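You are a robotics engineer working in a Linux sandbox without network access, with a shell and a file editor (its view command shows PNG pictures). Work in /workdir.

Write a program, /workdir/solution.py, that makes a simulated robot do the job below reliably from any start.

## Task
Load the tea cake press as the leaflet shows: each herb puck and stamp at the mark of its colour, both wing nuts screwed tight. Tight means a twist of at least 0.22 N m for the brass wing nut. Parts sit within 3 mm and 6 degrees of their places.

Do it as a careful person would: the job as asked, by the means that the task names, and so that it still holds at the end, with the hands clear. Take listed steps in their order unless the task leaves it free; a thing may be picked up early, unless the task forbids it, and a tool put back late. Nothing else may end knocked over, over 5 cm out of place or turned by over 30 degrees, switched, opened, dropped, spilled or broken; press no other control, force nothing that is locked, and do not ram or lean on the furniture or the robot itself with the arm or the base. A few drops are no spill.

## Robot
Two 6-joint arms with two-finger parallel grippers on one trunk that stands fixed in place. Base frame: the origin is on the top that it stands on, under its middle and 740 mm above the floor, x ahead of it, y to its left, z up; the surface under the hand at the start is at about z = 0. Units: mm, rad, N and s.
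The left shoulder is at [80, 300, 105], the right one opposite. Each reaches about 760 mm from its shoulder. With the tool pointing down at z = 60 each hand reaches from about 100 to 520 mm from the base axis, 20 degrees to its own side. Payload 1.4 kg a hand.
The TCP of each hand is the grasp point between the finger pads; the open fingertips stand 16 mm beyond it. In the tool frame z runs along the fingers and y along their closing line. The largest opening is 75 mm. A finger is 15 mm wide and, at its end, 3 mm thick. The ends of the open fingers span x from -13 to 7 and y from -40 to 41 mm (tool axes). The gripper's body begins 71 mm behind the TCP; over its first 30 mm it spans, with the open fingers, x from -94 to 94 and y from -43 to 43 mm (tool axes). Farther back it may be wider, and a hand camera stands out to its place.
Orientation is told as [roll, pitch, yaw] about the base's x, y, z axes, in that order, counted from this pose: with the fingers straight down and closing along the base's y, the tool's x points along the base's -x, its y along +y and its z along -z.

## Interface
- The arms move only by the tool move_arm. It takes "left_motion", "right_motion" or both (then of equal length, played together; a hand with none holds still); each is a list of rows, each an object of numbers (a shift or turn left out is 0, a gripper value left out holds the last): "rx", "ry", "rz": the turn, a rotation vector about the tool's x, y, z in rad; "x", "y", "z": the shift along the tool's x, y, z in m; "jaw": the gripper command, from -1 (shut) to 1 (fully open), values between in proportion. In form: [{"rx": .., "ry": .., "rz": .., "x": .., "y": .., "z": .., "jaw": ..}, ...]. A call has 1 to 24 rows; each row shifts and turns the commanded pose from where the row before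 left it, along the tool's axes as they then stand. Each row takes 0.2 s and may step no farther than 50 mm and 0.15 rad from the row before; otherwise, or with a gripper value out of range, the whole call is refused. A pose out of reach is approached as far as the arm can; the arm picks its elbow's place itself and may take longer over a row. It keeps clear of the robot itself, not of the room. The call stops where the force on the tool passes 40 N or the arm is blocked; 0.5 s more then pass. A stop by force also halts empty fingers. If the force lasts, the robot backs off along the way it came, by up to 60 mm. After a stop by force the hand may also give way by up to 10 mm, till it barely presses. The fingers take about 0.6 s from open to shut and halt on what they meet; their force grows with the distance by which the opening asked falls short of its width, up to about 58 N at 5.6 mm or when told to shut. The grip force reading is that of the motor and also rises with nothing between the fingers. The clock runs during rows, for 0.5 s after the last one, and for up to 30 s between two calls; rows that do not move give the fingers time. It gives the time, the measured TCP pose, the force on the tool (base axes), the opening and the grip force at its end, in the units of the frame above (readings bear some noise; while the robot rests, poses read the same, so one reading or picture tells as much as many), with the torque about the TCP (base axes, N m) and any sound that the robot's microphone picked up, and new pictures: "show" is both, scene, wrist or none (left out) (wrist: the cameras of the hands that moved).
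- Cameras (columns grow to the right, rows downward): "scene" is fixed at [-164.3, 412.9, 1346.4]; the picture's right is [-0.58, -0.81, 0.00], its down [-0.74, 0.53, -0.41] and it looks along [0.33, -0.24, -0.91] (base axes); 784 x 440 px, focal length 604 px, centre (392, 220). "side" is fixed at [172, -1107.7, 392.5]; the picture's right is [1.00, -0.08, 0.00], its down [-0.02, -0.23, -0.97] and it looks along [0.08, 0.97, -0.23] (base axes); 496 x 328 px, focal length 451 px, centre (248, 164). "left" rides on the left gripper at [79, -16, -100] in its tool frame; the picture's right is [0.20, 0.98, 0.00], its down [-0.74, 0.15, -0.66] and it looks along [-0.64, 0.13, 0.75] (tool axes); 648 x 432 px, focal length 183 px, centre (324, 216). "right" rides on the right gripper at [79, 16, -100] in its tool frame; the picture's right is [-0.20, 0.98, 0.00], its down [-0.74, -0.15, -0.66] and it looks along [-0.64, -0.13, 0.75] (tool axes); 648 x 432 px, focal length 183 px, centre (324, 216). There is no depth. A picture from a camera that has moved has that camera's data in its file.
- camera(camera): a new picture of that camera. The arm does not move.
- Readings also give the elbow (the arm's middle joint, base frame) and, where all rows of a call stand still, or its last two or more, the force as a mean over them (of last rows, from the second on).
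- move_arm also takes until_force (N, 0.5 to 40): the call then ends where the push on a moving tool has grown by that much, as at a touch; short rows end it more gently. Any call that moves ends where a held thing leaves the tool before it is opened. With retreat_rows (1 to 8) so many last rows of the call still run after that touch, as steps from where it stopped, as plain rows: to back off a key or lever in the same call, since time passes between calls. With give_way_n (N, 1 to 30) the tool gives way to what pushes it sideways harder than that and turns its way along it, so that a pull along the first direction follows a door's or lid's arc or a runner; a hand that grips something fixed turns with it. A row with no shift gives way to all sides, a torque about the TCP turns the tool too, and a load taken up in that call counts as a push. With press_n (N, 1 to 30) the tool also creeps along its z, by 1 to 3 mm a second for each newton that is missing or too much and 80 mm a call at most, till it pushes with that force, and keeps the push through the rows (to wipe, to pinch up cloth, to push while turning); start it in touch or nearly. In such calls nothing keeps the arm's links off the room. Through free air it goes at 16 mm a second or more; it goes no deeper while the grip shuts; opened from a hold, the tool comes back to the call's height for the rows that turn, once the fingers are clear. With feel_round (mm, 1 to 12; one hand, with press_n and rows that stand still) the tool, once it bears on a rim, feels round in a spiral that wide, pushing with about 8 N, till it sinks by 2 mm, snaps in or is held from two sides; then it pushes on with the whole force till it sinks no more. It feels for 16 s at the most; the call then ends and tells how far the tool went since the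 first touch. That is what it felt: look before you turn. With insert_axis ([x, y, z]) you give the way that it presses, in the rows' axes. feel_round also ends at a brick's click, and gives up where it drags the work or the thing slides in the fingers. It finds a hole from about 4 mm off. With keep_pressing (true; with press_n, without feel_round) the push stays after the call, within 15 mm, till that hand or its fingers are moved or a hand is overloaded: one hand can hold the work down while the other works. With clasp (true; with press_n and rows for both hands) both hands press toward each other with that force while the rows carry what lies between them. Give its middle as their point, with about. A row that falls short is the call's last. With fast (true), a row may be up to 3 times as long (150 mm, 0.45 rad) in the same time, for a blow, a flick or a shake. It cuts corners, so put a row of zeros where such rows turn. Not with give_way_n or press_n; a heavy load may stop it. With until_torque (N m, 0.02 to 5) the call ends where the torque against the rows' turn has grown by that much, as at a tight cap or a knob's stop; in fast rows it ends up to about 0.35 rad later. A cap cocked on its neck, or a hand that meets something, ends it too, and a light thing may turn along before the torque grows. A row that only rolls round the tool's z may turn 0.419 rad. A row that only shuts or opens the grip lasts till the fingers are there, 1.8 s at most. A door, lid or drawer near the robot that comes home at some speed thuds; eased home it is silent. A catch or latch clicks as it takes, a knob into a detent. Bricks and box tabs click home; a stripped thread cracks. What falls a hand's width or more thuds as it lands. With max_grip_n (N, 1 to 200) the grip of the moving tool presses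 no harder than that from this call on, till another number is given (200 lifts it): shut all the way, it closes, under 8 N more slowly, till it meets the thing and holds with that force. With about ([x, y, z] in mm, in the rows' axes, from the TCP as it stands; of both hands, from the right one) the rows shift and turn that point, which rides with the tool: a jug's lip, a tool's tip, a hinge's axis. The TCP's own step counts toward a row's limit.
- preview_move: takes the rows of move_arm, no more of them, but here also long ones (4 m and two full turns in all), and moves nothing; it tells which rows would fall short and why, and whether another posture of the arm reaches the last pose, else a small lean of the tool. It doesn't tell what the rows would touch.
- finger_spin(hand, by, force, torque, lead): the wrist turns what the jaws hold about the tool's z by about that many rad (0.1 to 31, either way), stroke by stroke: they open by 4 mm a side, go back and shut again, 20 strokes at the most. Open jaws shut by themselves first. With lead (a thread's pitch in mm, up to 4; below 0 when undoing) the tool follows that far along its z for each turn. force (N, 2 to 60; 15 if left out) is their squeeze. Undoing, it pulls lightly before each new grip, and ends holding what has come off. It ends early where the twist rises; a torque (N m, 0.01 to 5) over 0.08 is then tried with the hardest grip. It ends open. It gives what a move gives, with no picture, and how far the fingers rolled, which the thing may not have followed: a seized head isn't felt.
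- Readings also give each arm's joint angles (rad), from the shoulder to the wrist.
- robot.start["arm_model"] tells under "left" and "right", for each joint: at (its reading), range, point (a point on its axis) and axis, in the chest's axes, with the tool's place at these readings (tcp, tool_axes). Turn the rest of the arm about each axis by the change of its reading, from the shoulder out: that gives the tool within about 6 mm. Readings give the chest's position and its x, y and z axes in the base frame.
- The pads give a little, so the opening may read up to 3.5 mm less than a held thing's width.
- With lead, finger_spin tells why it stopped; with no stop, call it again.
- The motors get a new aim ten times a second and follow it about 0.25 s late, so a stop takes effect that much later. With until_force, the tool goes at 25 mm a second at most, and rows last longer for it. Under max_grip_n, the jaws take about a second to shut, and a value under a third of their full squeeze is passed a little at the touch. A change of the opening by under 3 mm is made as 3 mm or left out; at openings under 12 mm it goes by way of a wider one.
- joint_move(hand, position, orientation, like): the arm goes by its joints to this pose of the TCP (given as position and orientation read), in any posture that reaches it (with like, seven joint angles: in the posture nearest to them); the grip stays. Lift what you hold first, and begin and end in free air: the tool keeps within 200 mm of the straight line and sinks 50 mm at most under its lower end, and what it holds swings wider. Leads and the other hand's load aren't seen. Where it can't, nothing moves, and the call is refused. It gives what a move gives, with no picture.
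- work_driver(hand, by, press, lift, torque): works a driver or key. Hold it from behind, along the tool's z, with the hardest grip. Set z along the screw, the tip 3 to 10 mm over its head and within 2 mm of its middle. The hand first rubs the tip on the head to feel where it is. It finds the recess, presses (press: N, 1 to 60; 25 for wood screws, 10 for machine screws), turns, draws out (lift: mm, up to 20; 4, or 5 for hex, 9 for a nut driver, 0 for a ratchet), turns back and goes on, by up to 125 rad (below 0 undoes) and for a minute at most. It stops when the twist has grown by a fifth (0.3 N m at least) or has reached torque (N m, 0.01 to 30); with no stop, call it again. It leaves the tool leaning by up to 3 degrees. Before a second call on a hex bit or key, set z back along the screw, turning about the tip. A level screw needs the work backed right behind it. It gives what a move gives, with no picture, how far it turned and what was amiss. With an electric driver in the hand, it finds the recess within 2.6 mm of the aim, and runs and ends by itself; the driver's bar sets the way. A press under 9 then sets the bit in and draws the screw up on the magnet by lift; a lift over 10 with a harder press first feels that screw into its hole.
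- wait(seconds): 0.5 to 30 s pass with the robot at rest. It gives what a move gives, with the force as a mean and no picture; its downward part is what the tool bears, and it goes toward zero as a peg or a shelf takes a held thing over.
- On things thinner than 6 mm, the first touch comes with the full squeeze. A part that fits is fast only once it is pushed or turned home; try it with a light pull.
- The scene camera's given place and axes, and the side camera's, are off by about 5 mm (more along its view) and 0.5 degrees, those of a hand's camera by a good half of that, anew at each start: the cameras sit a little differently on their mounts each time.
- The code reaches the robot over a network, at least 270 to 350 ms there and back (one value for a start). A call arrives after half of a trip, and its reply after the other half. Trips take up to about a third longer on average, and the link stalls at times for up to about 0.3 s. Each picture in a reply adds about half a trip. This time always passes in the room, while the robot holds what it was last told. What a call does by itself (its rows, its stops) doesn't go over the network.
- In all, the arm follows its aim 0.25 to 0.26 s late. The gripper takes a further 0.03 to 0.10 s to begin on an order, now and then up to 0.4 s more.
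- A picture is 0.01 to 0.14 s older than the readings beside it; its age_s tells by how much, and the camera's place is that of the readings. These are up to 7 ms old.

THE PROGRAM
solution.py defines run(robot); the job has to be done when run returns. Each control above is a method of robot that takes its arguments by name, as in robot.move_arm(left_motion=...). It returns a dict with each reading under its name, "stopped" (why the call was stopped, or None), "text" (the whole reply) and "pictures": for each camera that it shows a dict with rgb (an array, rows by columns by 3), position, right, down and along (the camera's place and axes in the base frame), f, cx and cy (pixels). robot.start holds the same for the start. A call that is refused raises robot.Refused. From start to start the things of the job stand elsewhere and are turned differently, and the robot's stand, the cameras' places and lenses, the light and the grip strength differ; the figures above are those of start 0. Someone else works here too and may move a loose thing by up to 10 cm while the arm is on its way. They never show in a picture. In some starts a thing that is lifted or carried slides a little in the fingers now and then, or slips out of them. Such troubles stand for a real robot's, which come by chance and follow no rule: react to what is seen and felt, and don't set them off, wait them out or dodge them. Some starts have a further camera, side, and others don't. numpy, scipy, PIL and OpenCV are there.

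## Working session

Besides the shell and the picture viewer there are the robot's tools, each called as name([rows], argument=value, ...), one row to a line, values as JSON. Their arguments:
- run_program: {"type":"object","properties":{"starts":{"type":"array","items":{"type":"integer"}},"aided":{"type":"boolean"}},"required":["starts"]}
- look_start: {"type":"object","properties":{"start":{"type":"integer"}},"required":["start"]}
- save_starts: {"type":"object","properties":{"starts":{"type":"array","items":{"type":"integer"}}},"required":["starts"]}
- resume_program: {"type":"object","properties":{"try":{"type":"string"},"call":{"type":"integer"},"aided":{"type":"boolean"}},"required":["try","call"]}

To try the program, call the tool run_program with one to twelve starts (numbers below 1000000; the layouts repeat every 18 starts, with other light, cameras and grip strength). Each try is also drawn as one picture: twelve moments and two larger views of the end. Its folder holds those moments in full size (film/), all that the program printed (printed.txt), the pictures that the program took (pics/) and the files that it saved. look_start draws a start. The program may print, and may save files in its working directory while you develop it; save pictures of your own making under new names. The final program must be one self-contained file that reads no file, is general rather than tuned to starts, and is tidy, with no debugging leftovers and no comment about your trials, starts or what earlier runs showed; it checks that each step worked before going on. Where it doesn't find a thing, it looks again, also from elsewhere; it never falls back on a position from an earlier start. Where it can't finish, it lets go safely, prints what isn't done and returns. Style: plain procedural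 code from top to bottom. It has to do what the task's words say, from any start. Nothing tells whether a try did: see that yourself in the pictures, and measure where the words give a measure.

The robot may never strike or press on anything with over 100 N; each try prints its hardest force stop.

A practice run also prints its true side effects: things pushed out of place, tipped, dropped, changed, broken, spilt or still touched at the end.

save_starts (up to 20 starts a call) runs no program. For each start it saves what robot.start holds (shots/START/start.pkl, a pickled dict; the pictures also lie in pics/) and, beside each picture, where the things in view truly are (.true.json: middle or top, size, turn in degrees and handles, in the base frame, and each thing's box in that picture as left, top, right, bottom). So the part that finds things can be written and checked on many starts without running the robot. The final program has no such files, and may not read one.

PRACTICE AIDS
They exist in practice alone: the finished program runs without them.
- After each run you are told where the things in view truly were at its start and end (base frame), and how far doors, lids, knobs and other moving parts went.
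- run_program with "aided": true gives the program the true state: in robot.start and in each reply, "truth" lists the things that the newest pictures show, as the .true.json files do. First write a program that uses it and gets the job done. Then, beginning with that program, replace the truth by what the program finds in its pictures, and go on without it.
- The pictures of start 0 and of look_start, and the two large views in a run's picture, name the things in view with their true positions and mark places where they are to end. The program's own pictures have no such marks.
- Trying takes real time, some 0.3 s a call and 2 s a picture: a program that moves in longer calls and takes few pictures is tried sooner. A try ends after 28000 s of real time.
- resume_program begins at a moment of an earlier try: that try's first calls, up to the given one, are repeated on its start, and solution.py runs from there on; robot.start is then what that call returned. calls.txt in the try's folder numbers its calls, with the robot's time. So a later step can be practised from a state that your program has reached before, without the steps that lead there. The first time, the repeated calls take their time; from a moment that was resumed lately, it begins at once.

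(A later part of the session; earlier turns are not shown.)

```bash
cd /workdir && cat src/a_base.py src/b_vision.py
```

```text
"""Load the tea cake press as its leaflet shows.

Order: mould rings on the seats, pucks and then stamps into the rings at the mark of
their colour, the beam over the posts, the collars, and the wing nuts screwed tight.

The joint readings are a few degrees off, so the hand cameras do the fine work: the
known outlines of the bed, the boards and the parts are fitted to the edges in each
picture, and a Kalman filter learns the arms' errors from these fits.

Units are mm and rad. A pose is a 4 x 4 matrix. A thing's origin is the middle of its
foot, with z up and x along its length.
"""
from functools import lru_cache, partial
from itertools import permutations, product
from types import SimpleNamespace

import cv2
import numpy as np
from numpy.linalg import inv, norm
from scipy.spatial import ConvexHull

HANDS = ("left", "right")
COLOURS = ("red", "yellow", "green")

BOARD_TOP, BED_TOP, POST_TOP = 8.0, 18.0, 118.0
SEATS_X, POSTS_X = (-54.0, 0.0, 54.0), (-102.0, 102.0)
HEIGHT = dict(ring=34.0, puck=16.0, stamp=38.0, beam=14.0, collar=14.0, nut=24.0)
RADIUS = dict(ring=23.0, puck=17.5, stamp=18.0, beam=14.0, collar=11.0, nut=14.0, bed=48.0, board=98.0)
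GRIP_WIDTH = dict(ring=45.5, puck=35.0, stamp=27.5, beam=28.0, collar=22.0, nut=21.0)
TIP_HEIGHT = dict(ring=17.0, puck=8.5, stamp=20.0, beam=5.0, collar=3.5, nut=3.5)
SQUEEZE = dict(ring=35, puck=6, stamp=40, beam=58, collar=50, nut=58)
ROUND = ("ring", "puck", "stamp", "collar")
TIP, PAD = 16.0, 10.0
FULL_GAP = 75.0


def trace(*words):
    pass


class Mishap(Exception):
    """A step went otherwise than planned and has to be tried anew."""


class Stuck(Exception):
    """A step cannot be done."""


# ---------------------------------------------------------------- poses

def turn(vector):
    return cv2.Rodrigues(np.asarray(vector, float))[0]


def pose(position=(0, 0, 0), rotation=(0, 0, 0)):
    result = np.eye(4)
    result[:3, :3] = turn(rotation)
    result[:3, 3] = position
    return result


def upright(x, y, z, yaw=0.0):
    return pose((x, y, z), (0, 0, yaw))


def from_step(step):
    return pose(step[:3], step[3:])


def to_step(matrix):
    """The shift and the rotation vector of a pose."""
    r = matrix[:3, :3]
    axis = np.array([r[2, 1] - r[1, 2], r[0, 2] - r[2, 0], r[1, 0] - r[0, 1]]) / 2
    angle = np.arctan2(norm(axis), (np.trace(r) - 1) / 2)
    return np.r_[matrix[:3, 3], axis * angle / max(norm(axis), 1e-12)]


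def apply(matrix, points):
    return np.asarray(points, float) @ matrix[:3, :3].T + matrix[:3, 3]


def lifted(matrix, height):
    return pose((0, 0, height)) @ matrix


def wrap(angle):
    return (angle + np.pi) % (2 * np.pi) - np.pi


def heading(matrix):
    return np.arctan2(matrix[1, 0], matrix[0, 0])


def levelled(matrix):
    return upright(*matrix[:3, 3], heading(matrix))


def apart(a, b):
    return norm(a[:2, 3] - b[:2, 3])


FINGERS_DOWN = np.diag([-1.0, 1.0, -1.0, 1.0])


# ---------------------------------------------------------------- shapes

def solid(vertices):
    """A convex body: its corners and the planes of its faces."""
    vertices = np.array(vertices, float)
    planes = np.unique(np.round(ConvexHull(vertices).equations, 4), axis=0)
    return SimpleNamespace(vertices=vertices, planes=planes)


def circle(radius, z, count, x=0.0, y=0.0):
    angles = np.arange(count) * 2 * np.pi / count
    return np.c_[x + radius * np.cos(angles), y + radius * np.sin(angles), np.full(count, z)]


def drum(radius, low, high, bevel=0.0, x=0.0):
    levels = [(radius - bevel, low), (radius, low + bevel), (radius, high - bevel), (radius - bevel, high)]
    return solid(np.vstack([circle(r * 1.004, z, 28, x) for r, z in sorted(set(levels))]))


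def oblong(half_x, half_y, z, x=0.0, y=0.0):
    return np.array([(x + i * half_x, y + j * half_y, z) for i, j in ((-1, -1), (1, -1), (1, 1), (-1, 1))])


def slab(half_x, half_y, low, high, x=0.0, y=0.0):
    return solid(np.vstack([oblong(half_x, half_y, z, x, y) for z in (low, high)]))


def wing(side):
    profile = ((9, 2), (19, 7.5), (23.2, 13.5), (24, 22), (19, 23.5), (16.5, 23), (9, 14.5))
    return solid([(side * x, y, z) for x, z in profile for y in (-2.2, 2.2)])


def along(corners, spacing):
    """Evenly spaced points round a closed polygon, with its direction at each."""
    sides = np.roll(corners, -1, axis=0) - corners
    lengths = norm(sides, axis=1) + 1e-9
    ends = np.cumsum(lengths)
    count = max(int(ends[-1] / spacing), 6)
    travelled = (np.arange(count) + 0.5) * ends[-1] / count
    side = np.searchsorted(ends, travelled)
    directions = sides[side] / lengths[side, None]
    return corners[side] + (travelled - ends[side] + lengths[side])[:, None] * directions, directions


def field(half_x, half_y, z, spacing, x=0.0, y=0.0):
    xs, ys = (np.linspace(-h, h, int(2 * h / spacing) + 2) for h in (half_x, half_y))
    return np.array([(x + i, y + j, z) for i in xs for j in ys])


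def shape(solids, lines, paint, top, spacing):
    """solids give the silhouette and lines the further edges. paint lists (colour, points);
    the colour None is the part's own. top is the height at which it is searched for."""
    hull = []
    for corners in (body.vertices for body in solids):
        rim = along(corners[cv2.convexHull(np.float32(corners[:, :2]), returnPoints=False)[:, 0]] * (1, 1, 0), 6)[0]
        hull += [rim + (0, 0, z) for z in np.linspace(corners[:, 2].min(), corners[:, 2].max(), 2 + int(np.ptp(corners[:, 2]) / 15))]
    return SimpleNamespace(solids=solids, lines=lines, paint=paint, top=top, spacing=spacing, hull=np.vstack(hull))


def mark_points(seat):
    return field(16, 5, BED_TOP, 5, SEATS_X[seat], -36)


SHAPES = dict(
    board=shape([slab(133.3, 98.4, 4, 11.2)], [],
                [("grey", along(oblong(122, 88, 11), 10)[0]), ("warm", along(oblong(143, 108, 11), 10)[0])], 11, 8),
    bed=shape([slab(119.8, 47.9, 3, 16.8)] + [drum(4.92, BED_TOP - 1, POST_TOP, 1.2, x) for x in POSTS_X],
              [oblong(119.6, 47.7, 17.2)] + [oblong(20.07, 8.07, BED_TOP, x, -36) for x in SEATS_X] + [circle(16.88, 23.65, 40, x) for x in SEATS_X],
              [("dark", np.vstack([field(105, 6, BED_TOP, 12, 0, 34), field(8, 8, BED_TOP, 8, -98, -32),
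                                   field(8, 8, BED_TOP, 8, 98, -32)])),
               ("coloured", np.vstack([mark_points(seat) for seat in range(3)]))], BED_TOP, 5.5),
    ring=shape([drum(22.7, 0, 33.7, 0.5)], [circle(19.75, 33.3, 40), circle(18.55, 0, 40)],
               [("grey", circle(21, 34, 24))], 33.5, 3.5),
    puck=shape([drum(17.25, 0, 16, 1.0)], [], [(None, circle(14.5, 16, 20)), (None, circle(7, 16, 8))], 15.5, 3),
    stamp=shape([drum(17.87, 0, 13, 0.2), drum(13.5, 12, 38, 1.3)], [circle(12.8, 37.7, 40)],
                [(None, np.vstack([circle(9, 38, 12), circle(13.7, 27, 16)])), ("warm", circle(18.1, 8, 20))], 37.5, 3),
    beam=shape([slab(117.3, 13.6, 0.5, 13.7)], [circle(5.5, 14, 24, x) for x in POSTS_X] + [oblong(116.6, 12.6, 14)],
               [("grey", field(90, 8, 14, 12)), ("dark", np.vstack([circle(2, 14, 4, x) for x in POSTS_X]))], 14, 3.5),
    collar=shape([drum(11.0, 0, 14, 0.1)], [circle(6.4, 14, 24)], [("dark", circle(8.8, 14, 16))], 14, 2),
    nut=shape([drum(10.45, 0, 13.9), wing(-1), wing(1)], [circle(5.27, 13.9, 24), circle(10.45, 13.9, 32)],
              [("yellow", circle(8, 14, 16))], 14, 2))
SHAPES["board"].hull = np.vstack([along(oblong(133.3 - inset, 98.4 - inset, 11.2), 6)[0] for inset in (0, 4)])


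def fallen_forms(role, tilts, grip_level, grip_width, rims, paint):
    """Enter as kinds of their own the ways in which a part may lie, tilted about y by these degrees.
    Their origin is under the level at which they are gripped. rims and paint give circles as (radius, level)."""
    for degrees in tilts:
        kind, tilt = f"{role} tilted by {degrees} degrees", pose(rotation=(0, np.radians(degrees), 0))
        tilt = tilt @ upright(0, 0, -grip_level, np.pi / 2)
        corners = apply(tilt, np.vstack([body.vertices for body in SHAPES[role].solids]))
        pads, tilt = -corners[:, 2].min(), lifted(tilt, -corners[:, 2].min())
        HEIGHT[kind], RADIUS[kind] = np.ptp(corners[:, 2]), np.ptp(corners[:, :2], axis=0).mean() / 2
        GRIP_WIDTH[kind], TIP_HEIGHT[kind], SQUEEZE[kind] = grip_width, max(pads - 6, 5.5), min(SQUEEZE[role], 40)
        SHAPES[kind] = shape([solid(apply(tilt, body.vertices)) for body in SHAPES[role].solids],
                             [apply(tilt, circle(*rim, 32)) for rim in rims],
                             [(colour, apply(tilt, np.vstack([circle(*each, 20) for each in circles]))) for colour, circles in paint],
                             HEIGHT[kind] / 2, SHAPES[role].spacing)
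        yield kind


FALLEN = {role: list(fallen_forms(role, *details)) for role, *details in (
    ("ring", [90], 17, 45.5, list(product((19.75, 22.4), (0, 33.7))), [("grey", [(22.9, 8), (22.9, 26)])]),
    ("puck", [90], 8, 35, [(16.7, 0), (16.7, 16)], [(None, [(17.4, 8), (9, 0), (9, 16)])]),
    ("stamp", [101, 180], 6.5, 36, [(17.87, 0), (17.87, 13), (12.8, 37.7)],
     [(None, [(13.7, 22), (13.7, 31), (8, 38)]), ("warm", [(18.1, 6.5), (12, 0)])]),
    ("beam", [], 0, 0, [], []),
    ("collar", [90], 7, 22, list(product((6.4, 11), (0, 14))), [("dark", [(11.1, 7), (8.8, 0), (8.8, 14)])]),
    ("nut", [90, 140, 180], 18, 47.5, list(product((5.27, 10.45), (0, 13.9))), [("yellow", [(10.6, 7), (8, 0), (8, 14)])]))}


@lru_cache(maxsize=None)
def gripper_solids(gap, travel=0):
    """The two fingers and the body of a hand, in the tool's frame; with travel, all that the fingers sweep as they shut so far."""
    finger = ((6.5, 0, 16), (6.5, 3, 16), (-5, 0, 16), (-5, 3, 16), (7, 0, -70), (7, 26, -70), (7, 25, -55),
              (-74, 0, -70), (-74, 26, -70), (-60, 25, -55))
    return ([solid([(x, side * (each / 2 + y), z) for x, y, z in finger for each in (gap, gap - travel)]) for side in (-1, 1)]
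            + [slab(52, max(48, gap / 2 + 26), -102, -62, -43), slab(45, 42, -210, -102, -45)])


def fingertip_edges(gap):
    """The silhouette of both fingertips as the hand's own camera sees it."""
    chain = np.array([(7, 5.6, -2), (6.5, 2.9, 15.75), (6.5, 0, 15.75), (-4.8, 0, 15.75), (-21.7, 0, -4)])
    points, directions = [], []
    for side in (-1, 1):
        corners = (chain + (0, gap / 2, 0)) * (1, side, 1)
        for a, b, count in zip(corners, corners[1:], (8, 2, 5, 8)):
            points += [a + (b - a) * (i + 1) / (count + 1) for i in range(count)]
            directions += [(b - a) / norm(b - a)] * count
    return np.array(points), np.array(directions), np.zeros(len(points), bool), 1.0


def hidden(points, eye, body, grow):
    """Which points the convex body, grown by a margin, hides from the eye."""
    here = points @ body.planes[:, :3].T + body.planes[:, 3] - grow
    there = body.planes[:, :3] @ eye + body.planes[:, 3] - grow
    crossing = here / np.where(np.abs(here - there) < 1e-9, 1e-9, here - there)
    enters = np.where((here > 0) & (there <= 0), crossing, 0).max(axis=1)
    leaves = np.where((here <= 0) & (there > 0), crossing, 1).min(axis=1)
    return (enters < leaves) & ~((here > 0) & (there > 0)).any(axis=1)


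def self_hidden(kind, points, eye):
    if kind == "ring":
        share = (HEIGHT["ring"] - points[:, 2]) / max(eye[2], 40)
        through_bore = norm(points[:, :2] + share[:, None] * (eye[:2] - points[:, :2]), axis=1) < 17
        return (points[:, 2] < 30) & (norm(points[:, :2], axis=1) < 20) & ~through_bore
    return np.any([hidden(points, eye, body, -0.5) for body in SHAPES[kind].solids], axis=0)


def outline(kind, eye):
    """The edges of a thing that show from an eye: points, directions, and which border on the table."""
    model = SHAPES[kind]
    pieces = []
    for body in model.solids:
        rays = body.vertices - eye
        ahead = rays.mean(axis=0) / norm(rays.mean(axis=0))
        if kind in ("bed", "board", "beam") and np.ptp(body.vertices[:, 0]) > 100:
            ahead = np.array([0.0, 0.0, -1.0])
        right = np.cross(ahead, (0.6, 0.8, 0) if abs(ahead[2]) > 0.5 else (0, 0, 1))
        flat = np.c_[rays @ right, rays @ np.cross(ahead, right)] / np.maximum(rays @ ahead, 1)[:, None]
        order = cv2.convexHull(np.float32(1000 * flat), clockwise=True, returnPoints=False)[:, 0]
        pieces.append(along(body.vertices[order], model.spacing))
    pieces += [along(line, min(model.spacing, np.ptp(line, axis=0).max() / (12 if kind == "beam" else 4))) for line in model.lines]
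    points, directions = (np.vstack(part) for part in zip(*pieces))
    on_table = np.arange(len(points)) < (len(pieces[0][0]) if kind in ("bed", "board") else 0)
    keep = ~self_hidden(kind, points, eye)
    return points[keep], directions[keep], on_table[keep]


# ---------------------------------------------------------------- pictures

def ramp(value, zero, one):
    return np.clip((value - zero) / (one - zero), 0, 1)


def make_view(picture, camera=None):
    """A white-balanced picture with its camera; blocks lists (pose, solids, owner) of what may hide things."""
    rgb = picture["rgb"].astype(np.float32)
    brightest = rgb.max(axis=2)
    greys = rgb[(brightest - rgb.min(axis=2) < 0.22 * brightest) & (brightest > 70) & (brightest < 245)]
    if len(greys) > 500:
        rgb *= np.float32(140 / np.percentile(greys.mean(axis=1), 70)
                          / np.median(greys / greys.mean(axis=1, keepdims=True), axis=0))
    if camera is None:
        camera = pose(picture["position"])
        camera[:3, :3] = np.array([picture["right"], picture["down"], picture["along"]]).T
    return SimpleNamespace(rgb=cv2.GaussianBlur(rgb, (0, 0), 0.7), camera=camera, blocks=[], f=picture["f"],
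                           light=cv2.GaussianBlur((rgb / 128) ** 2.2, (0, 0), 0.5),
                           centre=np.array([picture["cx"], picture["cy"]]) - 0.5)


def colour_match(rgb, colour):
    """How well pixels show a colour, from 0 to 1."""
    red, green, blue = np.moveaxis(rgb + 3, -1, 0)
    if colour == "red":
        return ramp(red / green, 1.5, 1.9)
    if colour == "green":
        return ramp(green / red, 1.08, 1.3) * ramp(green / blue, 1.08, 1.25)
    if colour == "yellow":
        return ramp(blue / green, 0.68, 0.52) * ramp(red / green, 1.7, 1.45) * ramp(red / green, 0.92, 1.0)
    if colour == "coloured":
        return np.max([colour_match(rgb, one) for one in COLOURS], axis=0)
    if colour == "warm":
        return ramp(red / blue, 1.25, 1.55)
    plain = ramp(red / blue, 1.5, 1.2) * ramp(green / blue, 1.35, 1.15)
    return plain * (ramp(green, 125, 95) if colour == "dark" else ramp(green, 45, 75))


def project(view, points):
    """Pixels of points given in the camera's frame."""
    return points[..., :2] / np.maximum(points[..., 2:], 1) * view.f + view.centre


def sample(image, pixels, method=cv2.INTER_LINEAR):
    pixels = np.float32(pixels if pixels.ndim == 3 else pixels[None])
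    return cv2.remap(image, pixels[..., 0], pixels[..., 1], method, borderMode=cv2.BORDER_REPLICATE)


def in_frame(view, points):
    pixels = project(view, points)
    size = np.array(view.rgb.shape[1::-1])
    return (points[..., 2] > 15) & (pixels > 3).all(axis=-1) & (pixels < size - 4).all(axis=-1)


def in_sight(view, points, owner):
    """Which points (camera frame) are in the picture and not behind something else."""
    clear = in_frame(view, points)
    world = apply(view.camera, points)
    for place, solids, thing in view.blocks:
        if thing is None or thing is not owner:
            back = inv(place)
            for body in solids:
                clear[clear] = ~hidden(apply(back, world[clear]), apply(back, view.camera[:3, 3]), body, 1.5)
    return clear


def seen_edges(view, kind, owner, riders, place):
    """The edges that show of a thing at a pose (camera frame) and of the parts that are fixed to it,
    in the thing's frame: (points, directions, which border on the table, visible share of the thing)."""
    pieces = []
    for each, thing, relative in [(kind, owner, np.eye(4))] + [(part.kind, part, inv(owner.place) @ part.place) for part in riders]:
        points, directions, on_table = outline(each, inv(place @ relative)[:3, 3])
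        clear = in_sight(view, apply(place @ relative, points), thing)
        pieces.append((apply(relative, points[clear]), directions[clear] @ relative[:3, :3].T, on_table[clear],
                       [clear.sum() / max(len(clear), 1)]))
    points, directions, on_table, shares = (np.concatenate(column) for column in zip(*pieces))
    return points, directions, on_table, shares[0]


def edge_normals(view, points, directions):
    pixels = project(view, points)
    tangents = project(view, points + 0.1 * directions) - pixels
    tangents /= norm(tangents, axis=-1, keepdims=True) + 1e-9
    return pixels, tangents, tangents[..., ::-1] * (-1, 1)


def edge_profiles(view, pixels, tangents, normals, reach):
    """The edges that cross each pixel's normal, every quarter pixel: (offsets, strength, step onto wood)."""
    steps = np.arange(-np.ceil(reach) - 2.5, np.ceil(reach) + 2.51, 0.25)
    line = pixels[:, None] + steps[None, :, None] * normals[:, None]
    before, on, after = (sample(view.light, line + k * tangents[:, None], cv2.INTER_CUBIC) for k in (-1, 0, 1))
    profile = (before + on + after) / 3
    warmth = (profile[..., 0] - profile[..., 2]) / (np.abs(profile[..., 0] + profile[..., 2]) + 0.02)
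    slope = norm(profile[:, 9:-3] - profile[:, 5:-7], axis=2)
    left, at, right = slope[:, :-4], slope[:, 1:-3], slope[:, 2:-2]
    fine = np.clip(0.5 * (left - right) / np.minimum(left - 2 * at + right, -1e-9), -1, 1)
    strength = (at >= left) * (at >= right) * at / np.sqrt(np.abs(profile[:, 8:-8]).mean(axis=2) + 0.03)
    aslant = norm(after - before, axis=2)[:, 8:-8] / (2 * at + 1e-6)
    return steps[8:-8] + 0.25 * fine, strength * ramp(aslant, 1.0, 0.4), ramp(warmth[:, 16:] - warmth[:, :-16], 0, 0.45)


def edge_slopes(view, place, points, normals):
    """How far each point moves along its normal in the picture for a small step of the thing."""
    seen = apply(place, points)
    depth = np.maximum(seen[:, 2:], 1)
    pull = np.c_[normals, -(normals * seen[:, :2]).sum(axis=1) / depth[:, 0]] * view.f / depth @ place[:3, :3]
    return np.c_[pull, np.cross(points, pull)]


def likeliest_step(ratings, slopes, step, spread):
    """Search at random, ever finer, for the step that lays the outline on the best rated edges."""
    dice, prior, middle = np.random.default_rng(0), inv(spread), ratings.shape[1] // 2
    steps = np.vstack([step, 1.4 * dice.standard_normal((600, 6)) @ np.linalg.cholesky(spread).T])
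    for blur in (max(middle / 16, 1.5), 1.3, 0.9, 0.6, 0.6):
        table = cv2.GaussianBlur(np.float32(ratings), (0, 0), 4 * blur, sigmaY=0.01, borderType=cv2.BORDER_CONSTANT)
        columns = np.clip(np.int32(4 * (steps - step) @ slopes.T + middle + 0.5), 0, 2 * middle)
        scores = (np.minimum(10 * blur * table, 1)[np.arange(len(slopes)), columns].mean(axis=1)
                  - 0.004 * (steps @ prior * steps).sum(axis=1))
        best = steps[np.argsort(-scores)[:30]]
        scatter = np.linalg.cholesky(inv(2 * prior + 8 * slopes.T @ slopes / len(slopes) / blur ** 2))
        steps = np.vstack([best, np.repeat(best, 12, axis=0) + dice.standard_normal((360, 6)) @ scatter.T])
    return best[0]


def fit_edges(view, edges, guess, spread):
    """Fit a pose in the camera's frame to the picture's edges.

    edges(pose) gives what shows of the outline; spread is the covariance of the guess in the thing's own frame.
    The result holds the pose, the step from the guess, the information that the edges gave,
    the visible share of the outline, the share of that which lies on an edge (support), and the
    same share for the outline's worst direction (weakest).
    """
    prior, step = inv(spread), np.zeros(6)
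    for reach in (None, 2.5, 1.5, 1.5):
        place = guess @ from_step(step)
        points, directions, on_table, visible = edges(place)
        if len(points) < 8:
            return SimpleNamespace(pose=guess, step=np.zeros(6), support=0.0, weakest=0.0, visible=0.0)
        pixels, tangents, normals = edge_normals(view, apply(place, points), directions @ place[:3, :3].T)
        slopes = edge_slopes(view, place, points, normals)
        wide = np.clip(4 * np.sqrt(np.percentile((slopes @ spread * slopes).sum(axis=1), 70)), 4, 26)
        offsets, strength, onto_wood = edge_profiles(view, pixels, tangents, normals, reach or wide)
        ratings = strength / (strength + 0.1) * np.where(on_table[:, None], 0.2 + 0.8 * onto_wood, 1)
        if reach is None:
            step = likeliest_step(ratings, slopes, step, spread)
            continue
        best = np.arange(len(points)), (ratings * strength ** 0.25 * np.exp(-0.5 * (offsets / reach) ** 2)).argmax(axis=1)
        targets, trust = pixels + offsets[best][:, None] * normals, ramp(strength[best], 0.04, 0.16)
        for _ in range(4):
            place = guess @ from_step(step)
            misses = ((project(view, apply(place, points)) - targets) * normals).sum(axis=1)
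            slopes = edge_slopes(view, place, points, normals)
            weights = trust / (1 + (3.5 * misses / reach) ** 2) ** 2 / 0.4 ** 2
            information = slopes.T @ (weights[:, None] * slopes)
            step = step - np.linalg.solve(information + prior, slopes.T @ (weights * misses) + prior @ step)
    over, lengthwise = (norm(sample(view.light, targets + way) - sample(view.light, targets - way), axis=2)[0]
                        for way in (normals, tangents))
    agreed = trust * np.exp(-0.5 * (misses / 0.8) ** 2) * ramp(lengthwise / (over + 1e-6), 0.6, 0.25)
    flat = directions[:, :2]
    shares = np.linalg.eigvals(np.linalg.solve(flat.T @ flat + np.eye(2), flat.T @ (agreed[:, None] * flat))).real
    return SimpleNamespace(pose=guess @ from_step(step), step=step, information=information, visible=visible,
                           support=agreed.mean(), weakest=shares.min())


def paint_match(view, kind, colour, place, owner):
    """How well the surfaces of a thing at this pose (camera frame) have their colours."""
    eye, matches = inv(place)[:3, 3], []
    edges = project(view, apply(place, outline(kind, eye)[0]))
    for name, points in SHAPES[kind].paint:
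        seen = apply(place, points[~self_hidden(kind, points, eye)])
        pixels = project(view, seen[in_sight(view, seen, owner)])
        if len(pixels) >= 3 and len(edges):
            off_edge = norm(pixels[:, None] - edges, axis=2).min(axis=1).clip(0.1, 2.5) ** 2
            matches.append(np.average(colour_match(sample(view.rgb, pixels)[0], name or colour), weights=off_edge))
    return min(matches, default=0.0)


def best_start(view, kind, guess, owner, shifts, yaws):
    """Of these shifts and turns of a guessed pose, the one whose outline lies best on the picture's edges."""
    shifts, best, best_score = shifts @ guess[:3, :3].T, guess, 0.0
    for yaw in yaws:
        place = guess @ upright(0, 0, 0, yaw)
        points, directions, _, _ = seen_edges(view, kind, owner, [], place)
        if len(points) >= 8:
            pixels, _, normals = edge_normals(view, apply(place, points) + shifts[:, None], directions @ place[:3, :3].T)
            slope = norm(sample(view.rgb, pixels + 0.8 * normals) - sample(view.rgb, pixels - 0.8 * normals), axis=2)
            scores = (slope / (slope + 20)).mean(axis=1)
            if scores.max() > best_score:
                best, best_score = pose(shifts[scores.argmax()]) @ place, scores.max()
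    return best


def fit_thing(view, kind, colour, guess, spread, owner=None, yaws=None, reach=1):
    """Fit a thing near a guessed pose in the base frame. spread gives six standard deviations;
    with yaws, these turns are tried first, and shifts up to reach times the first of the six.
    quality rates the fit of a newly found thing; match, which
    cares less about colour since shiny parts mirror a near hand, rates that of a known one."""
    guess, edges = inv(view.camera) @ guess, partial(seen_edges, view, kind, owner, [])
    if yaws is not None:
        guess = best_start(view, kind, guess, owner, field(*[round(spread[0] * reach)] * 2, 0, reach ** 0.4 + 0.01), yaws)
    fit = fit_edges(view, edges, guess, np.diag(np.square(spread)))
    if kind == "beam":
        slid = best_start(view, kind, fit.pose, owner, np.outer(np.arange(-3 * spread[0], 3 * spread[0], 0.25), (1, 0, 0)), [0])
        fit = fit_edges(view, edges, slid, np.diag(np.square((0.4, 0.4, 0.5, 0.005, 0.005, 0.005))))
        fit.step = to_step(inv(guess) @ fit.pose)
    fit.paint = paint_match(view, kind, colour, fit.pose, owner)
    edges = (fit.support + fit.weakest) / 2 * ramp(fit.visible, 0.15, 0.4)
    fit.quality, fit.match = edges * ramp(fit.paint, 0.25, 0.75), edges * ramp(fit.paint, -0.25, 0.25)
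    fit.place = view.camera @ fit.pose
    return fit


# ---------------------------------------------------------------- searching a picture

TABLE_AREA = ((0.0, 560.0), (-480.0, 720.0))


def plan_view(view, height, cell, sight):
    """The picture laid on a level plane, as far as the camera's sight: (points, which of them show, their colours)."""
    xs, ys = (np.arange(max(low, eye - 0.8 * sight), min(high, eye + 0.8 * sight), cell)
              for (low, high), eye in zip(TABLE_AREA, view.camera[:2, 3]))
    ground = np.dstack(np.meshgrid(xs, ys, [height], indexing="ij"))
    seen = apply(inv(view.camera), ground)
    valid = np.float32(in_frame(view, seen) & (norm(seen, axis=2) < sight))
    return ground, valid, cv2.GaussianBlur(sample(view.rgb, project(view, seen)), (0, 0), 0.7)


def peaks(ground, scores, count, distance):
    """The indices of the best scores that lie this far apart."""
    for _ in range(count):
        best = np.unravel_index(scores.argmax(), scores.shape)
        if scores[best] > 0.02:
            yield best
        scores = scores * (norm(ground - ground[best], axis=2) >= distance)


def blobs(view, kind, colour, floor, count):
    """The likeliest spots of a fallen part: where its colour and edges show and no known thing does."""
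    ground, valid, plan = plan_view(view, floor + SHAPES[kind].top, 2.5, view.f * 2.0)
    valid[valid > 0] = in_sight(view, apply(inv(view.camera), ground[valid > 0]), None)
    valid = cv2.erode(valid, np.ones((3, 3)))
    slope = norm(np.concatenate(np.gradient(plan, axis=(0, 1)), axis=2), axis=2)
    paint = colour_match(plan, SHAPES[kind].paint[0][0] or colour)
    edges, paint = (cv2.GaussianBlur(np.float32(valid * each), (0, 0), RADIUS[kind] / 4) for each in (slope / (slope + 12), paint))
    return [upright(*ground[best][:2], floor) for best in peaks(ground, edges * paint, count, 25)]


def candidates(view, kind, colour, floor, count):
    """The likeliest upright poses of a thing, by matching its top against the picture seen from above."""
    model, large = SHAPES[kind], kind in ("bed", "board")
    cell = 3.0 if large or kind == "beam" else 1.5
    ground, valid, plan = plan_view(view, floor + model.top, cell, view.f * (3.3 if large else 2.3))
    dx, dy = np.gradient(plan, axis=(0, 1))
    energy = (dx * dx + dy * dy).sum(axis=2) + 30
    edge_maps = [valid * (dx * dx - dy * dy).sum(axis=2) / energy, valid * (2 * dx * dy).sum(axis=2) / energy]
    paint = [(valid * colour_match(plan, name or colour), points[np.abs(points[:, 2] - model.top) < 4])
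             for name, points in model.paint]
    points, directions, _ = outline(kind, np.array([0, 0, 5000.0]))
    level = np.abs(points[:, 2] - model.top) < (10 if large else 3)
    if kind == "nut":
        level &= norm(points[:, :2], axis=1) < 11
    points, angles = points[level], np.arctan2(directions[level, 1], directions[level, 0])
    half = int(norm(points[:, :2], axis=1).max() / cell) + 6

    def correlate(image, at, weights):
        kernel = np.zeros((2 * half + 1,) * 2, np.float32)
        np.add.at(kernel, tuple(np.int32(np.round(at[:, :2] / cell) + half).T), weights / len(at))
        return cv2.filter2D(image, -1, kernel, borderType=cv2.BORDER_CONSTANT)

    yaws = dict(bed=np.arange(0, 360, 4), board=np.arange(0, 180, 3), beam=np.arange(0, 180, 2)).get(kind, [0])
    best, best_yaw = np.zeros(valid.shape), np.zeros(valid.shape)
    for yaw in np.radians(yaws):
        spin = upright(0, 0, 0, yaw)
        score = -sum(correlate(image, apply(spin, points), wave(2 * (angles + yaw)))
                     for image, wave in zip(edge_maps, (np.cos, np.sin)))
        for image, at in paint:
            if len(at):
                score = np.maximum(score, 0) * (0.05 + correlate(image, apply(spin, at), 1.0))
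        best_yaw[score > best] = yaw
        best = np.maximum(best, score)
    return [upright(*ground[at][:2], floor, best_yaw[at]) for at in peaks(ground, best, count, 60 if large else 15)]
```

```bash
cd /workdir && cat src/c_arms.py src/d_look.py
```

```text
# ---------------------------------------------------------------- the arms and their errors

JOINTS = [0, 1, 3, 4, 5, 6]
REACH_MARGIN = 0.015
OFFSET_SPREAD = np.radians([0.8, 0.8, 0.8, 2.4, 2.4, 2.4])
PLAY_SPREAD = np.radians([0.25, 0.2, 0.25, 0.35, 0.3, 0.3])
STAND_SPREAD = np.array([9, 7, 4, 0.008, 0.008, 0.005])
MOUNT_SPREAD = np.array([2.5, 2.5, 2.5, 0.005, 0.005, 0.005])


def read_pose(reply, hand):
    roll, pitch, yaw = reply[hand + "_orientation"]
    return pose(reply[hand + "_position"], (0, 0, yaw)) @ pose(rotation=(0, pitch, 0)) \
        @ pose(rotation=(roll, 0, 0)) @ FINGERS_DOWN


def make_arm(start, hand, slots):
    """An arm's geometry and state. offsets, play, stand and mount are its slots in the filter."""
    model, chest = start["arm_model"][hand], np.array(start["chest position"])
    points, axes = np.array(model["point"])[JOINTS] + chest, np.array(model["axis"])[JOINTS]
    axes /= norm(axes, axis=1, keepdims=True)
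    twists = np.zeros((6, 4, 4))
    twists[:, :3, :3], twists[:, :3, 3] = np.cross(np.eye(3), axes[:, None]), np.cross(points, axes)
    tool = read_pose(start, hand)
    angles = np.array(start[hand + "_joint angles"])[JOINTS]
    return SimpleNamespace(hand=hand, points=points, axes=axes, twists=twists, at=angles, tool=tool,
                           limits=np.array(model["range"])[JOINTS], foot=pose((*points[0, :2], 0)),
                           camera=inv(tool) @ make_view(start["pictures"][hand]).camera,
                           offsets=slots[0], play=slots[1], stand=slots[2], mount=slots[3],
                           angles=angles, read=tool, gap=start[hand + "_finger_gap"], part=None, grip=None,
                           first_grip=None, margin=REACH_MARGIN)


def forward(arm, angles):
    """The tool's poses and Jacobians for rows of joint angles."""
    turned = (np.atleast_2d(angles) - arm.at)[:, :, None, None]
    joints = np.eye(4) + np.sin(turned) * arm.twists + (1 - np.cos(turned)) * (arm.twists @ arm.twists)
    frames = [joints[:, 0]]
    for k in range(1, 6):
        frames.append(frames[-1] @ joints[:, k])
    tools, frames = frames[-1] @ arm.tool, np.stack(frames, axis=1)
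    axes = (frames[..., :3, :3] @ arm.axes[..., None])[..., 0]
    points = (frames[..., :3, :3] @ arm.points[..., None])[..., 0] + frames[..., :3, 3]
    return tools, np.concatenate([np.cross(axes, tools[:, None, :3, 3] - points), axes], axis=2).transpose(0, 2, 1)


def bearing(arm, places):
    """The direction from the arm's foot to poses."""
    return np.arctan2(places[..., 1, 3] - arm.foot[1, 3], places[..., 0, 3] - arm.foot[0, 3])


def inverse(arm, tools):
    """Joint angles for tool poses; a pose out of reach gives NaN."""
    tools = np.reshape(tools, (-1, 4, 4))
    angles = np.tile([0.0, 0.2, 1.1, 1.3, 1.57, 0.0], (len(tools), 1))
    angles[:, 0] = arm.axes[0, 2] * bearing(arm, tools)
    angles[:, 5] = arm.axes[5, 2] * wrap(np.arctan2(-tools[:, 1, 0], -tools[:, 0, 0]) - bearing(arm, tools))
    scale = np.array([1, 1, 1, 200, 200, 200])[:, None]
    for _ in range(14):
        now, slopes = forward(arm, angles)
        twist = np.cross(now[:, :3, :3], tools[:, :3, :3], axis=1).sum(axis=2) / 2
        misses, slopes = np.c_[tools[:, :3, 3] - now[:, :3, 3], twist][..., None] * scale, slopes * scale
        if np.abs(misses).max() < 0.01:
            break
        across = slopes.transpose(0, 2, 1)
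        steps = np.linalg.solve(across @ slopes + 30 * np.eye(6), across @ misses)[..., 0]
        angles += steps * 0.5 / np.maximum(np.abs(steps).max(axis=1, keepdims=True), 0.5)
    return np.where(np.abs(misses).max(axis=1) < 0.5, angles, np.nan)


def make_job(robot):
    """The state of the job. guess and doubt are the mean and the covariance of the Kalman filter:
    each arm's joint offsets, joint play, stand and camera mount, then x, y and yaw of each landmark."""
    parts = [SimpleNamespace(role=kind, kind=kind, colour=colour, place=None, upset=False, rest=None, lost=True, seated=False, tried=[],
                             turned=0.0, starts=[])
             for kind, colours in (("ring", [None] * 3), ("puck", COLOURS), ("stamp", COLOURS), ("beam", [None]),
                                   ("collar", [None] * 2), ("nut", [None] * 2)) for colour in colours]
    landmarks = [SimpleNamespace(kind=kind, colour=None, place=None, slot=48 + 3 * i + np.arange(3), missed=True,
                                 sighted=False)
                 for i, kind in enumerate(("bed", "board", "board"))]
    spread = np.r_[np.tile(np.r_[OFFSET_SPREAD, PLAY_SPREAD, STAND_SPREAD, MOUNT_SPREAD], 2), np.ones(9)]
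    return SimpleNamespace(robot=robot, reply=robot.start, parts=parts, landmarks=landmarks, bed=landmarks[0],
                           arms=[make_arm(robot.start, *each) for each in zip(HANDS, np.arange(48).reshape(2, 4, 6))],
                           seated={}, marks=np.zeros((3, 3)), guess=np.zeros(len(spread)), doubt=np.diag(spread ** 2))


def other_arm(job, arm):
    return job.arms[arm is job.arms[0]]


def joint_error(job, arm):
    return job.guess[arm.offsets] + job.guess[arm.play]


def stand_of(job, arm):
    return arm.foot @ from_step(job.guess[arm.stand]) @ inv(arm.foot)


def tools_at(job, arm, angles):
    """Where the tool truly is at rows of joint readings, as far as the filter knows."""
    return stand_of(job, arm) @ forward(arm, angles + joint_error(job, arm))[0]


def tool_of(job, arm):
    return tools_at(job, arm, arm.angles)[0]


def angles_for(job, arm, tools):
    """The joint readings that put the tool at true poses, and how far they stay inside their ranges."""
    angles = inverse(arm, inv(stand_of(job, arm)) @ tools) - joint_error(job, arm)
    return angles, np.nan_to_num(np.minimum(angles - arm.limits[:, 0], arm.limits[:, 1] - angles).min(axis=1), nan=-1)


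def mount_of(job, arm):
    return arm.camera @ from_step(job.guess[arm.mount])


def note(job, reply):
    """Take in a reply's readings. What is known of a joint's play fades as the joint turns."""
    job.reply = reply
    for arm in job.arms:
        arm.read, arm.gap = read_pose(reply, arm.hand), reply[arm.hand + "_finger_gap"]
        angles = inverse(arm, arm.read)[0]
        if not norm(angles - np.array(reply[arm.hand + "_joint angles"])[JOINTS]) < 0.02:
            angles = np.array(reply[arm.hand + "_joint angles"])[JOINTS]
        kept = np.ones(len(job.guess))
        kept[arm.play] = np.exp(-np.abs(angles - arm.angles) / 0.3 - 0.05 * (np.abs(angles - arm.angles).max() > 0.001))
        job.guess, job.doubt = kept * job.guess, kept[:, None] * job.doubt * kept
        job.doubt[arm.play, arm.play] += (1 - kept[arm.play] ** 2) * PLAY_SPREAD ** 2
        arm.angles = angles


def carried(place, origin, twists):
    """The steps of a thing, in its own frame, that twists (shift at origin, turn) in the outer frame give it."""
    back = place[:3, :3].T
    return np.vstack([back @ (twists[:3] + np.cross(twists[3:], place[:3, 3] - origin, axis=0)), back @ twists[3:]])


def mount_slopes(job, arm, place):
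    """How a thing at this pose (tool frame) seems to step as the filter's values grow."""
    slopes = np.zeros((6, len(job.guess)))
    slopes[:, arm.mount] = -carried(inv(mount_of(job, arm)) @ place, np.zeros(3), np.eye(6))
    return slopes


def landmark_slopes(job, arm, landmark):
    tools, jacobians = forward(arm, arm.angles + joint_error(job, arm))
    place = inv(stand_of(job, arm)) @ landmark.place
    slopes = mount_slopes(job, arm, inv(tools[0]) @ place)
    slopes[:, arm.offsets] = slopes[:, arm.play] = -carried(place, tools[0, :3, 3], jacobians[0])
    slopes[:, arm.stand] = -carried(landmark.place, arm.foot[:3, 3], np.eye(6))
    slopes[:, landmark.slot] = carried(landmark.place, landmark.place[:3, 3], np.eye(6)[:, [0, 1, 5]])
    return slopes


def learn(job, slopes, spread, fit):
    """Update the filter by a fit that began at its prediction. Parts move along with the nearest landmark."""
    pull, information = job.doubt @ slopes.T, 0.3 * fit.information
    job.guess = job.guess + pull @ np.linalg.solve(spread, fit.step)
    job.doubt = job.doubt - pull @ np.linalg.solve(np.eye(6) + information @ spread, information) @ pull.T
    job.doubt = (job.doubt + job.doubt.T) / 2
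    known = [landmark for landmark in job.landmarks if landmark.place is not None]
    riders = [(part, min(known, key=lambda landmark: apart(landmark.place, part.place)))
              for part in job.parts if part.place is not None]
    for landmark in known:
        x, y, yaw = job.guess[landmark.slot]
        change = upright(x, y, 0, yaw) @ inv(landmark.place)
        for thing in [landmark] + [part for part, nearest in riders if nearest is landmark]:
            thing.place = change @ thing.place


def set_landmark(job, landmark, place):
    """Enter a landmark at a new place; what stands on it has gone along."""
    place = upright(*place[:2, 3], 0, heading(place))
    if landmark.place is not None:
        if landmark.kind == "board" and abs(wrap(heading(place) - heading(landmark.place))) > np.pi / 2:
            place = place @ upright(0, 0, 0, np.pi)
        for part in job.parts:
            if part.place is not None and stands_on(landmark, part.place[None, :3, 3])[0]:
                part.place = place @ inv(landmark.place) @ part.place
    landmark.place, landmark.missed = place, False
    job.guess[landmark.slot] = *place[:2, 3], heading(place)
    job.doubt[landmark.slot], job.doubt[:, landmark.slot] = 0, 0
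    job.doubt[landmark.slot, landmark.slot] = np.square((10, 10, 0.03))


def stands_on(landmark, points):
    return (np.abs(apply(inv(landmark.place), points)[:, :2]) < ((120, 48) if landmark.kind == "bed" else (133, 98))).all(axis=1)


# ---------------------------------------------------------------- keeping track of things

GOOD_FIT = 0.45
SUPPORT = dict(bed=0.42, board=0.6)
NUT_TURNS = tuple(np.arange(-12, 12) * np.pi / 24)


def forget(part):
    """Enter a part as lost from sight; from now on it may have fallen over."""
    part.kind, part.lost, part.upset = part.role, True, True


def floor_under(job, points):
    """The height of the table, the board or the bed under each point."""
    heights = np.zeros(len(points))
    for landmark in job.landmarks:
        if landmark.place is not None:
            heights[stands_on(landmark, points)] = BED_TOP if landmark is job.bed else BOARD_TOP
    return heights


def floor_at(job, place):
    return floor_under(job, place[None, :3, 3])[0]


def known_things(job):
    return [part for part in job.parts if not part.lost] + [job.bed] * (job.bed.place is not None)


def in_hand(job, part):
    return any(arm.part is part for arm in job.arms)


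def hand_view(job, arm):
    """The hand camera's newest picture, with all that may hide things in it."""
    view = make_view(job.reply["pictures"].get(arm.hand) or job.robot.camera(camera=arm.hand)["pictures"][arm.hand])
    aim(job, arm, view)
    return view


def aim(job, arm, view):
    view.camera = tool_of(job, arm) @ mount_of(job, arm)
    view.blocks = []
    for each in job.arms:
        tool = tool_of(job, each)
        view.blocks.append((tool, gripper_solids(round(each.gap)), None))
        if each.part is not None:
            each.part.place = tool @ each.grip
    view.blocks += [(thing.place, SHAPES[thing.kind].solids, thing) for thing in known_things(job)
                    if apart(thing.place, view.camera) < 450]


def shown(view, thing):
    """The share of a thing's outline that should show in a view."""
    return seen_edges(view, thing.kind, thing, [], inv(view.camera) @ thing.place)[3]


def learn_mount(job, arm, view):
    """Find how the camera sits on the hand from the fingertips in its picture."""
    slopes = mount_slopes(job, arm, np.eye(4))
    spread = slopes @ job.doubt @ slopes.T + np.diag(np.square([0.1, 0.1, 0.1, 0.002, 0.002, 0.002]))
    fit = fit_edges(view, lambda _: fingertip_edges(arm.gap), inv(mount_of(job, arm)), spread)
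    trace("mount", arm.hand, fit.support, fit.step)
    if fit.support > 0.6:
        learn(job, slopes, spread, fit)
    aim(job, arm, view)


def fit_landmark(job, arm, view, landmark):
    """Fit a landmark's edges within what the filter leaves in doubt."""
    aim(job, arm, view)
    slopes = landmark_slopes(job, arm, landmark)
    spread = slopes @ job.doubt @ slopes.T + np.diag(np.square([0.1, 0.1, 0.1, 0.001, 0.001, 0.0005]))
    riders = [part for part in job.seated.values() if part.kind in ("ring", "beam") and landmark is job.bed]
    fit = fit_edges(view, partial(seen_edges, view, landmark.kind, landmark, riders), inv(view.camera) @ landmark.place, spread)
    fit.slopes, fit.spread, fit.surprise = slopes, spread, fit.step @ np.linalg.solve(spread, fit.step)
    trace("landmark", landmark.kind, fit.support, fit.visible, fit.surprise, fit.step)
    return fit


def sight_landmark(job, arm, view, landmark):
    """Correct the filter by a landmark's edges. Someone may have moved it: then it is entered anew.
    Tells whether it was seen."""
    fit = fit_landmark(job, arm, view, landmark)
    if fit.support < SUPPORT[landmark.kind] + 0.1:
        guesses = [guess for guess in landmark_fits(view, landmark.kind, landmark) if apart(guess.place, landmark.place) < 130]
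        if guesses and guesses[0].support > fit.support + 0.12:
            set_landmark(job, landmark, guesses[0].place)
            fit = fit_landmark(job, arm, view, landmark)
    elif fit.surprise > 12 and norm(fit.step[:2]) > 5:
        set_landmark(job, landmark, landmark.place)
        fit = fit_landmark(job, arm, view, landmark)
    landmark.missed = fit.support < SUPPORT[landmark.kind]
    if not landmark.missed:
        learn(job, fit.slopes, fit.spread, fit)
        aim(job, arm, view)
        landmark.sighted = True
    return not landmark.missed


def sight_part(job, view, part):
    """Refit a part that stands somewhere. Tells whether it is still there. Brass shows only faintly on wood."""
    refit = partial(fit_thing, view, part.kind, part.colour, part.place, (2.5, 2.5, 1.0, 0.02, 0.02, 0.06), part)
    fit = refit()
    if part.role == "nut" and fit.match < 0.6:
        other = refit(NUT_TURNS)
        fit = other if other.match > fit.match + 0.08 else fit
    trace("part", part.kind, part.colour, fit.match, fit.paint, fit.visible, fit.step)
    if part.upset and not part.seated and fit.match < 0.7:
        rivals = {kind: fit_roughly(view, kind, part.colour, levelled(part.place), part)
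                  for kind in [part.role] + FALLEN[part.role] if kind != part.kind}
        trace("form", {kind: round(each.match, 2) for kind, each in rivals.items()})
        for kind in sorted(rivals, key=lambda kind: -rivals[kind].match):
            if rivals[kind].match > max(fit.match + 0.1, 0.4):
                part.kind, fit = kind, rivals[kind]
    there = fit.match > (0.18 if part.kind == "nut" and floor_at(job, part.place) == 0 else 0.33)
    if fit.match > 0.38 or there and norm(fit.step[:2]) < 2:
        part.place = fit.place
    return there


def fit_roughly(view, kind, colour, guess, owner=None):
    """Fit a part that may lie in any turn within about a centimetre of a guess."""
    yaws = [0.0] if kind in ROUND else np.radians(np.arange(0, 360, 12))
    return fit_thing(view, kind, colour, guess, (3, 3, 1.5, 0.06, 0.04, 0.1), owner, yaws, 4)


def ground_match(job, view, kind, place):
    """How well the ground round a part looks like the table, board or bed that should be there."""
    points = apply(place, along(oblong(128, 24, 0), 10)[0] if kind == "beam" else circle(RADIUS[kind] + 8, 0, 24))
    points[:, 2] = floor_under(job, points)
    eye = apply(inv(place), view.camera[:3, 3])
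    points = points[~np.any([hidden(apply(inv(place), points), eye, body, 2) for body in SHAPES[kind].solids], axis=0)]
    seen = apply(inv(view.camera), points)
    clear = in_sight(view, seen, None)
    if clear.sum() < 4:
        return 0.0
    rgb = sample(view.rgb, project(view, seen[clear]))[0]
    wood, coloured = colour_match(rgb, "warm"), colour_match(rgb, "coloured")
    return np.mean(np.where(points[clear, 2] == 0, wood, (1 - wood) * (1 - coloured)))


def fit_candidate(job, view, kind, colour, guess):
    """Fit a part to a spot that the search gave for a part on a board."""
    ray = guess[:3, 3] + (0, 0, SHAPES[kind].top) - view.camera[:3, 3]
    guess = pose(ray * (floor_at(job, guess) - BOARD_TOP) / ray[2]) @ guess
    spread = (3, 3, 1.5, 0.04, 0.04, 0.03 if kind == "beam" else 0.1)
    if "tilted" in kind:
        fit = fit_roughly(view, kind, colour, guess)
    else:
        fit = fit_thing(view, kind, colour, guess, spread, yaws=NUT_TURNS if kind == "nut" else None)
    fit.ground = ground_match(job, view, kind, fit.place)
    fit.quality *= ramp(fit.ground, 0.4, 0.7) * ramp(fit.visible, 0.4, 0.7)
    if kind == "puck" and fit.quality > GOOD_FIT and fit_thing(view, "stamp", colour, fit.place, spread).quality > fit.quality - 0.1:
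        fit.quality = 0.0
    return fit


def overlap(kind, place, thing):
    spot = (inv(thing.place) @ place)[:2, 3]
    if thing.kind in ("beam", "bed"):
        spot[0] = max(abs(spot[0]) - 120 + RADIUS[thing.kind], 0)
    return norm(spot) < 0.8 * (RADIUS[kind] + RADIUS[thing.kind])


def discover(job, view):
    """Search a view for the parts whose places are not known."""
    wanted, fits = [part for part in job.parts if part.lost], []
    for role, colour in dict.fromkeys((part.role, part.colour) for part in wanted):
        guesses = [(role, guess) for guess in candidates(view, role, colour, BOARD_TOP, 3 if colour or role == "beam" else 8)]
        if any(part.upset and (part.role, part.colour) == (role, colour) for part in wanted):
            guesses += [(kind, guess) for kind in FALLEN[role] for guess in blobs(view, kind, colour, BOARD_TOP, 3)]
        fits += [(fit_candidate(job, view, kind, colour, guess), role, kind, colour) for kind, guess in guesses]
    for fit, role, kind, colour in sorted(fits, key=lambda entry: -entry[0].quality - 0.08 * (entry[2] == entry[1])):
        part = next((part for part in wanted if (part.role, part.colour) == (role, colour) and part.lost), None)
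        free = not any(overlap(kind, fit.place, thing) for thing in known_things(job))
        if fit.quality > 0.2:
            trace("candidate", kind, colour, fit.quality, fit.paint, fit.visible, fit.place[:3, 3], free, part is not None, fit.ground)
        if part is not None and free and fit.quality > GOOD_FIT:
            part.kind, part.place, part.lost = kind, fit.place, False


def landmark_fits(view, kind, owner=None):
    """The good fits of a bed or a board anywhere in a view, the best first."""
    fits = [fit_thing(view, kind, None, guess, (8, 8, 8, 0.02, 0.02, 0.06), owner) for guess in candidates(view, kind, None, 0, 4)]
    for fit in fits:
        trace("landmark candidate", kind, fit.support, fit.paint, fit.quality, fit.place[:3, 3])
    return sorted((fit for fit in fits if fit.quality > GOOD_FIT), key=lambda fit: -fit.quality)


def discover_landmarks(job, view):
    """Search a view for the bed and the boards, as far as they are not known or were not where they should be."""
    for kind in dict.fromkeys(landmark.kind for landmark in job.landmarks if landmark.missed):
        for fit in landmark_fits(view, kind):
            wanted = [landmark for landmark in job.landmarks if landmark.kind == kind and landmark.missed
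                      and (landmark.place is None or apart(fit.place, landmark.place) < 160)]
            if wanted and all(other.missed or apart(fit.place, other.place) > 140 for other in job.landmarks):
                set_landmark(job, wanted[0], fit.place)


def observe(job, arm):
    """Take in the hand camera's newest picture: first the landmarks, then what the hand holds, then the parts."""
    view = hand_view(job, arm)
    tool = tool_of(job, arm)
    for landmark in sorted((each for each in job.landmarks if each.place is not None), key=lambda each: apart(each.place, tool)):
        if apart(landmark.place, tool) < 230 and shown(view, landmark) > (0.12 if landmark is job.bed else 0.25):
            if sight_landmark(job, arm, view, landmark) and landmark is job.bed:
                read_marks(job, view)
    gone = []
    for part in job.parts:
        if not (part.lost or part.seated or in_hand(job, part)) and apart(part.place, tool) < 130 \
                and shown(view, part) > 0.55 and not sight_part(job, view, part):
            forget(part)
            gone.append(part)
    if gone:
        aim(job, arm, view)
        discover(job, view)
    return view
```

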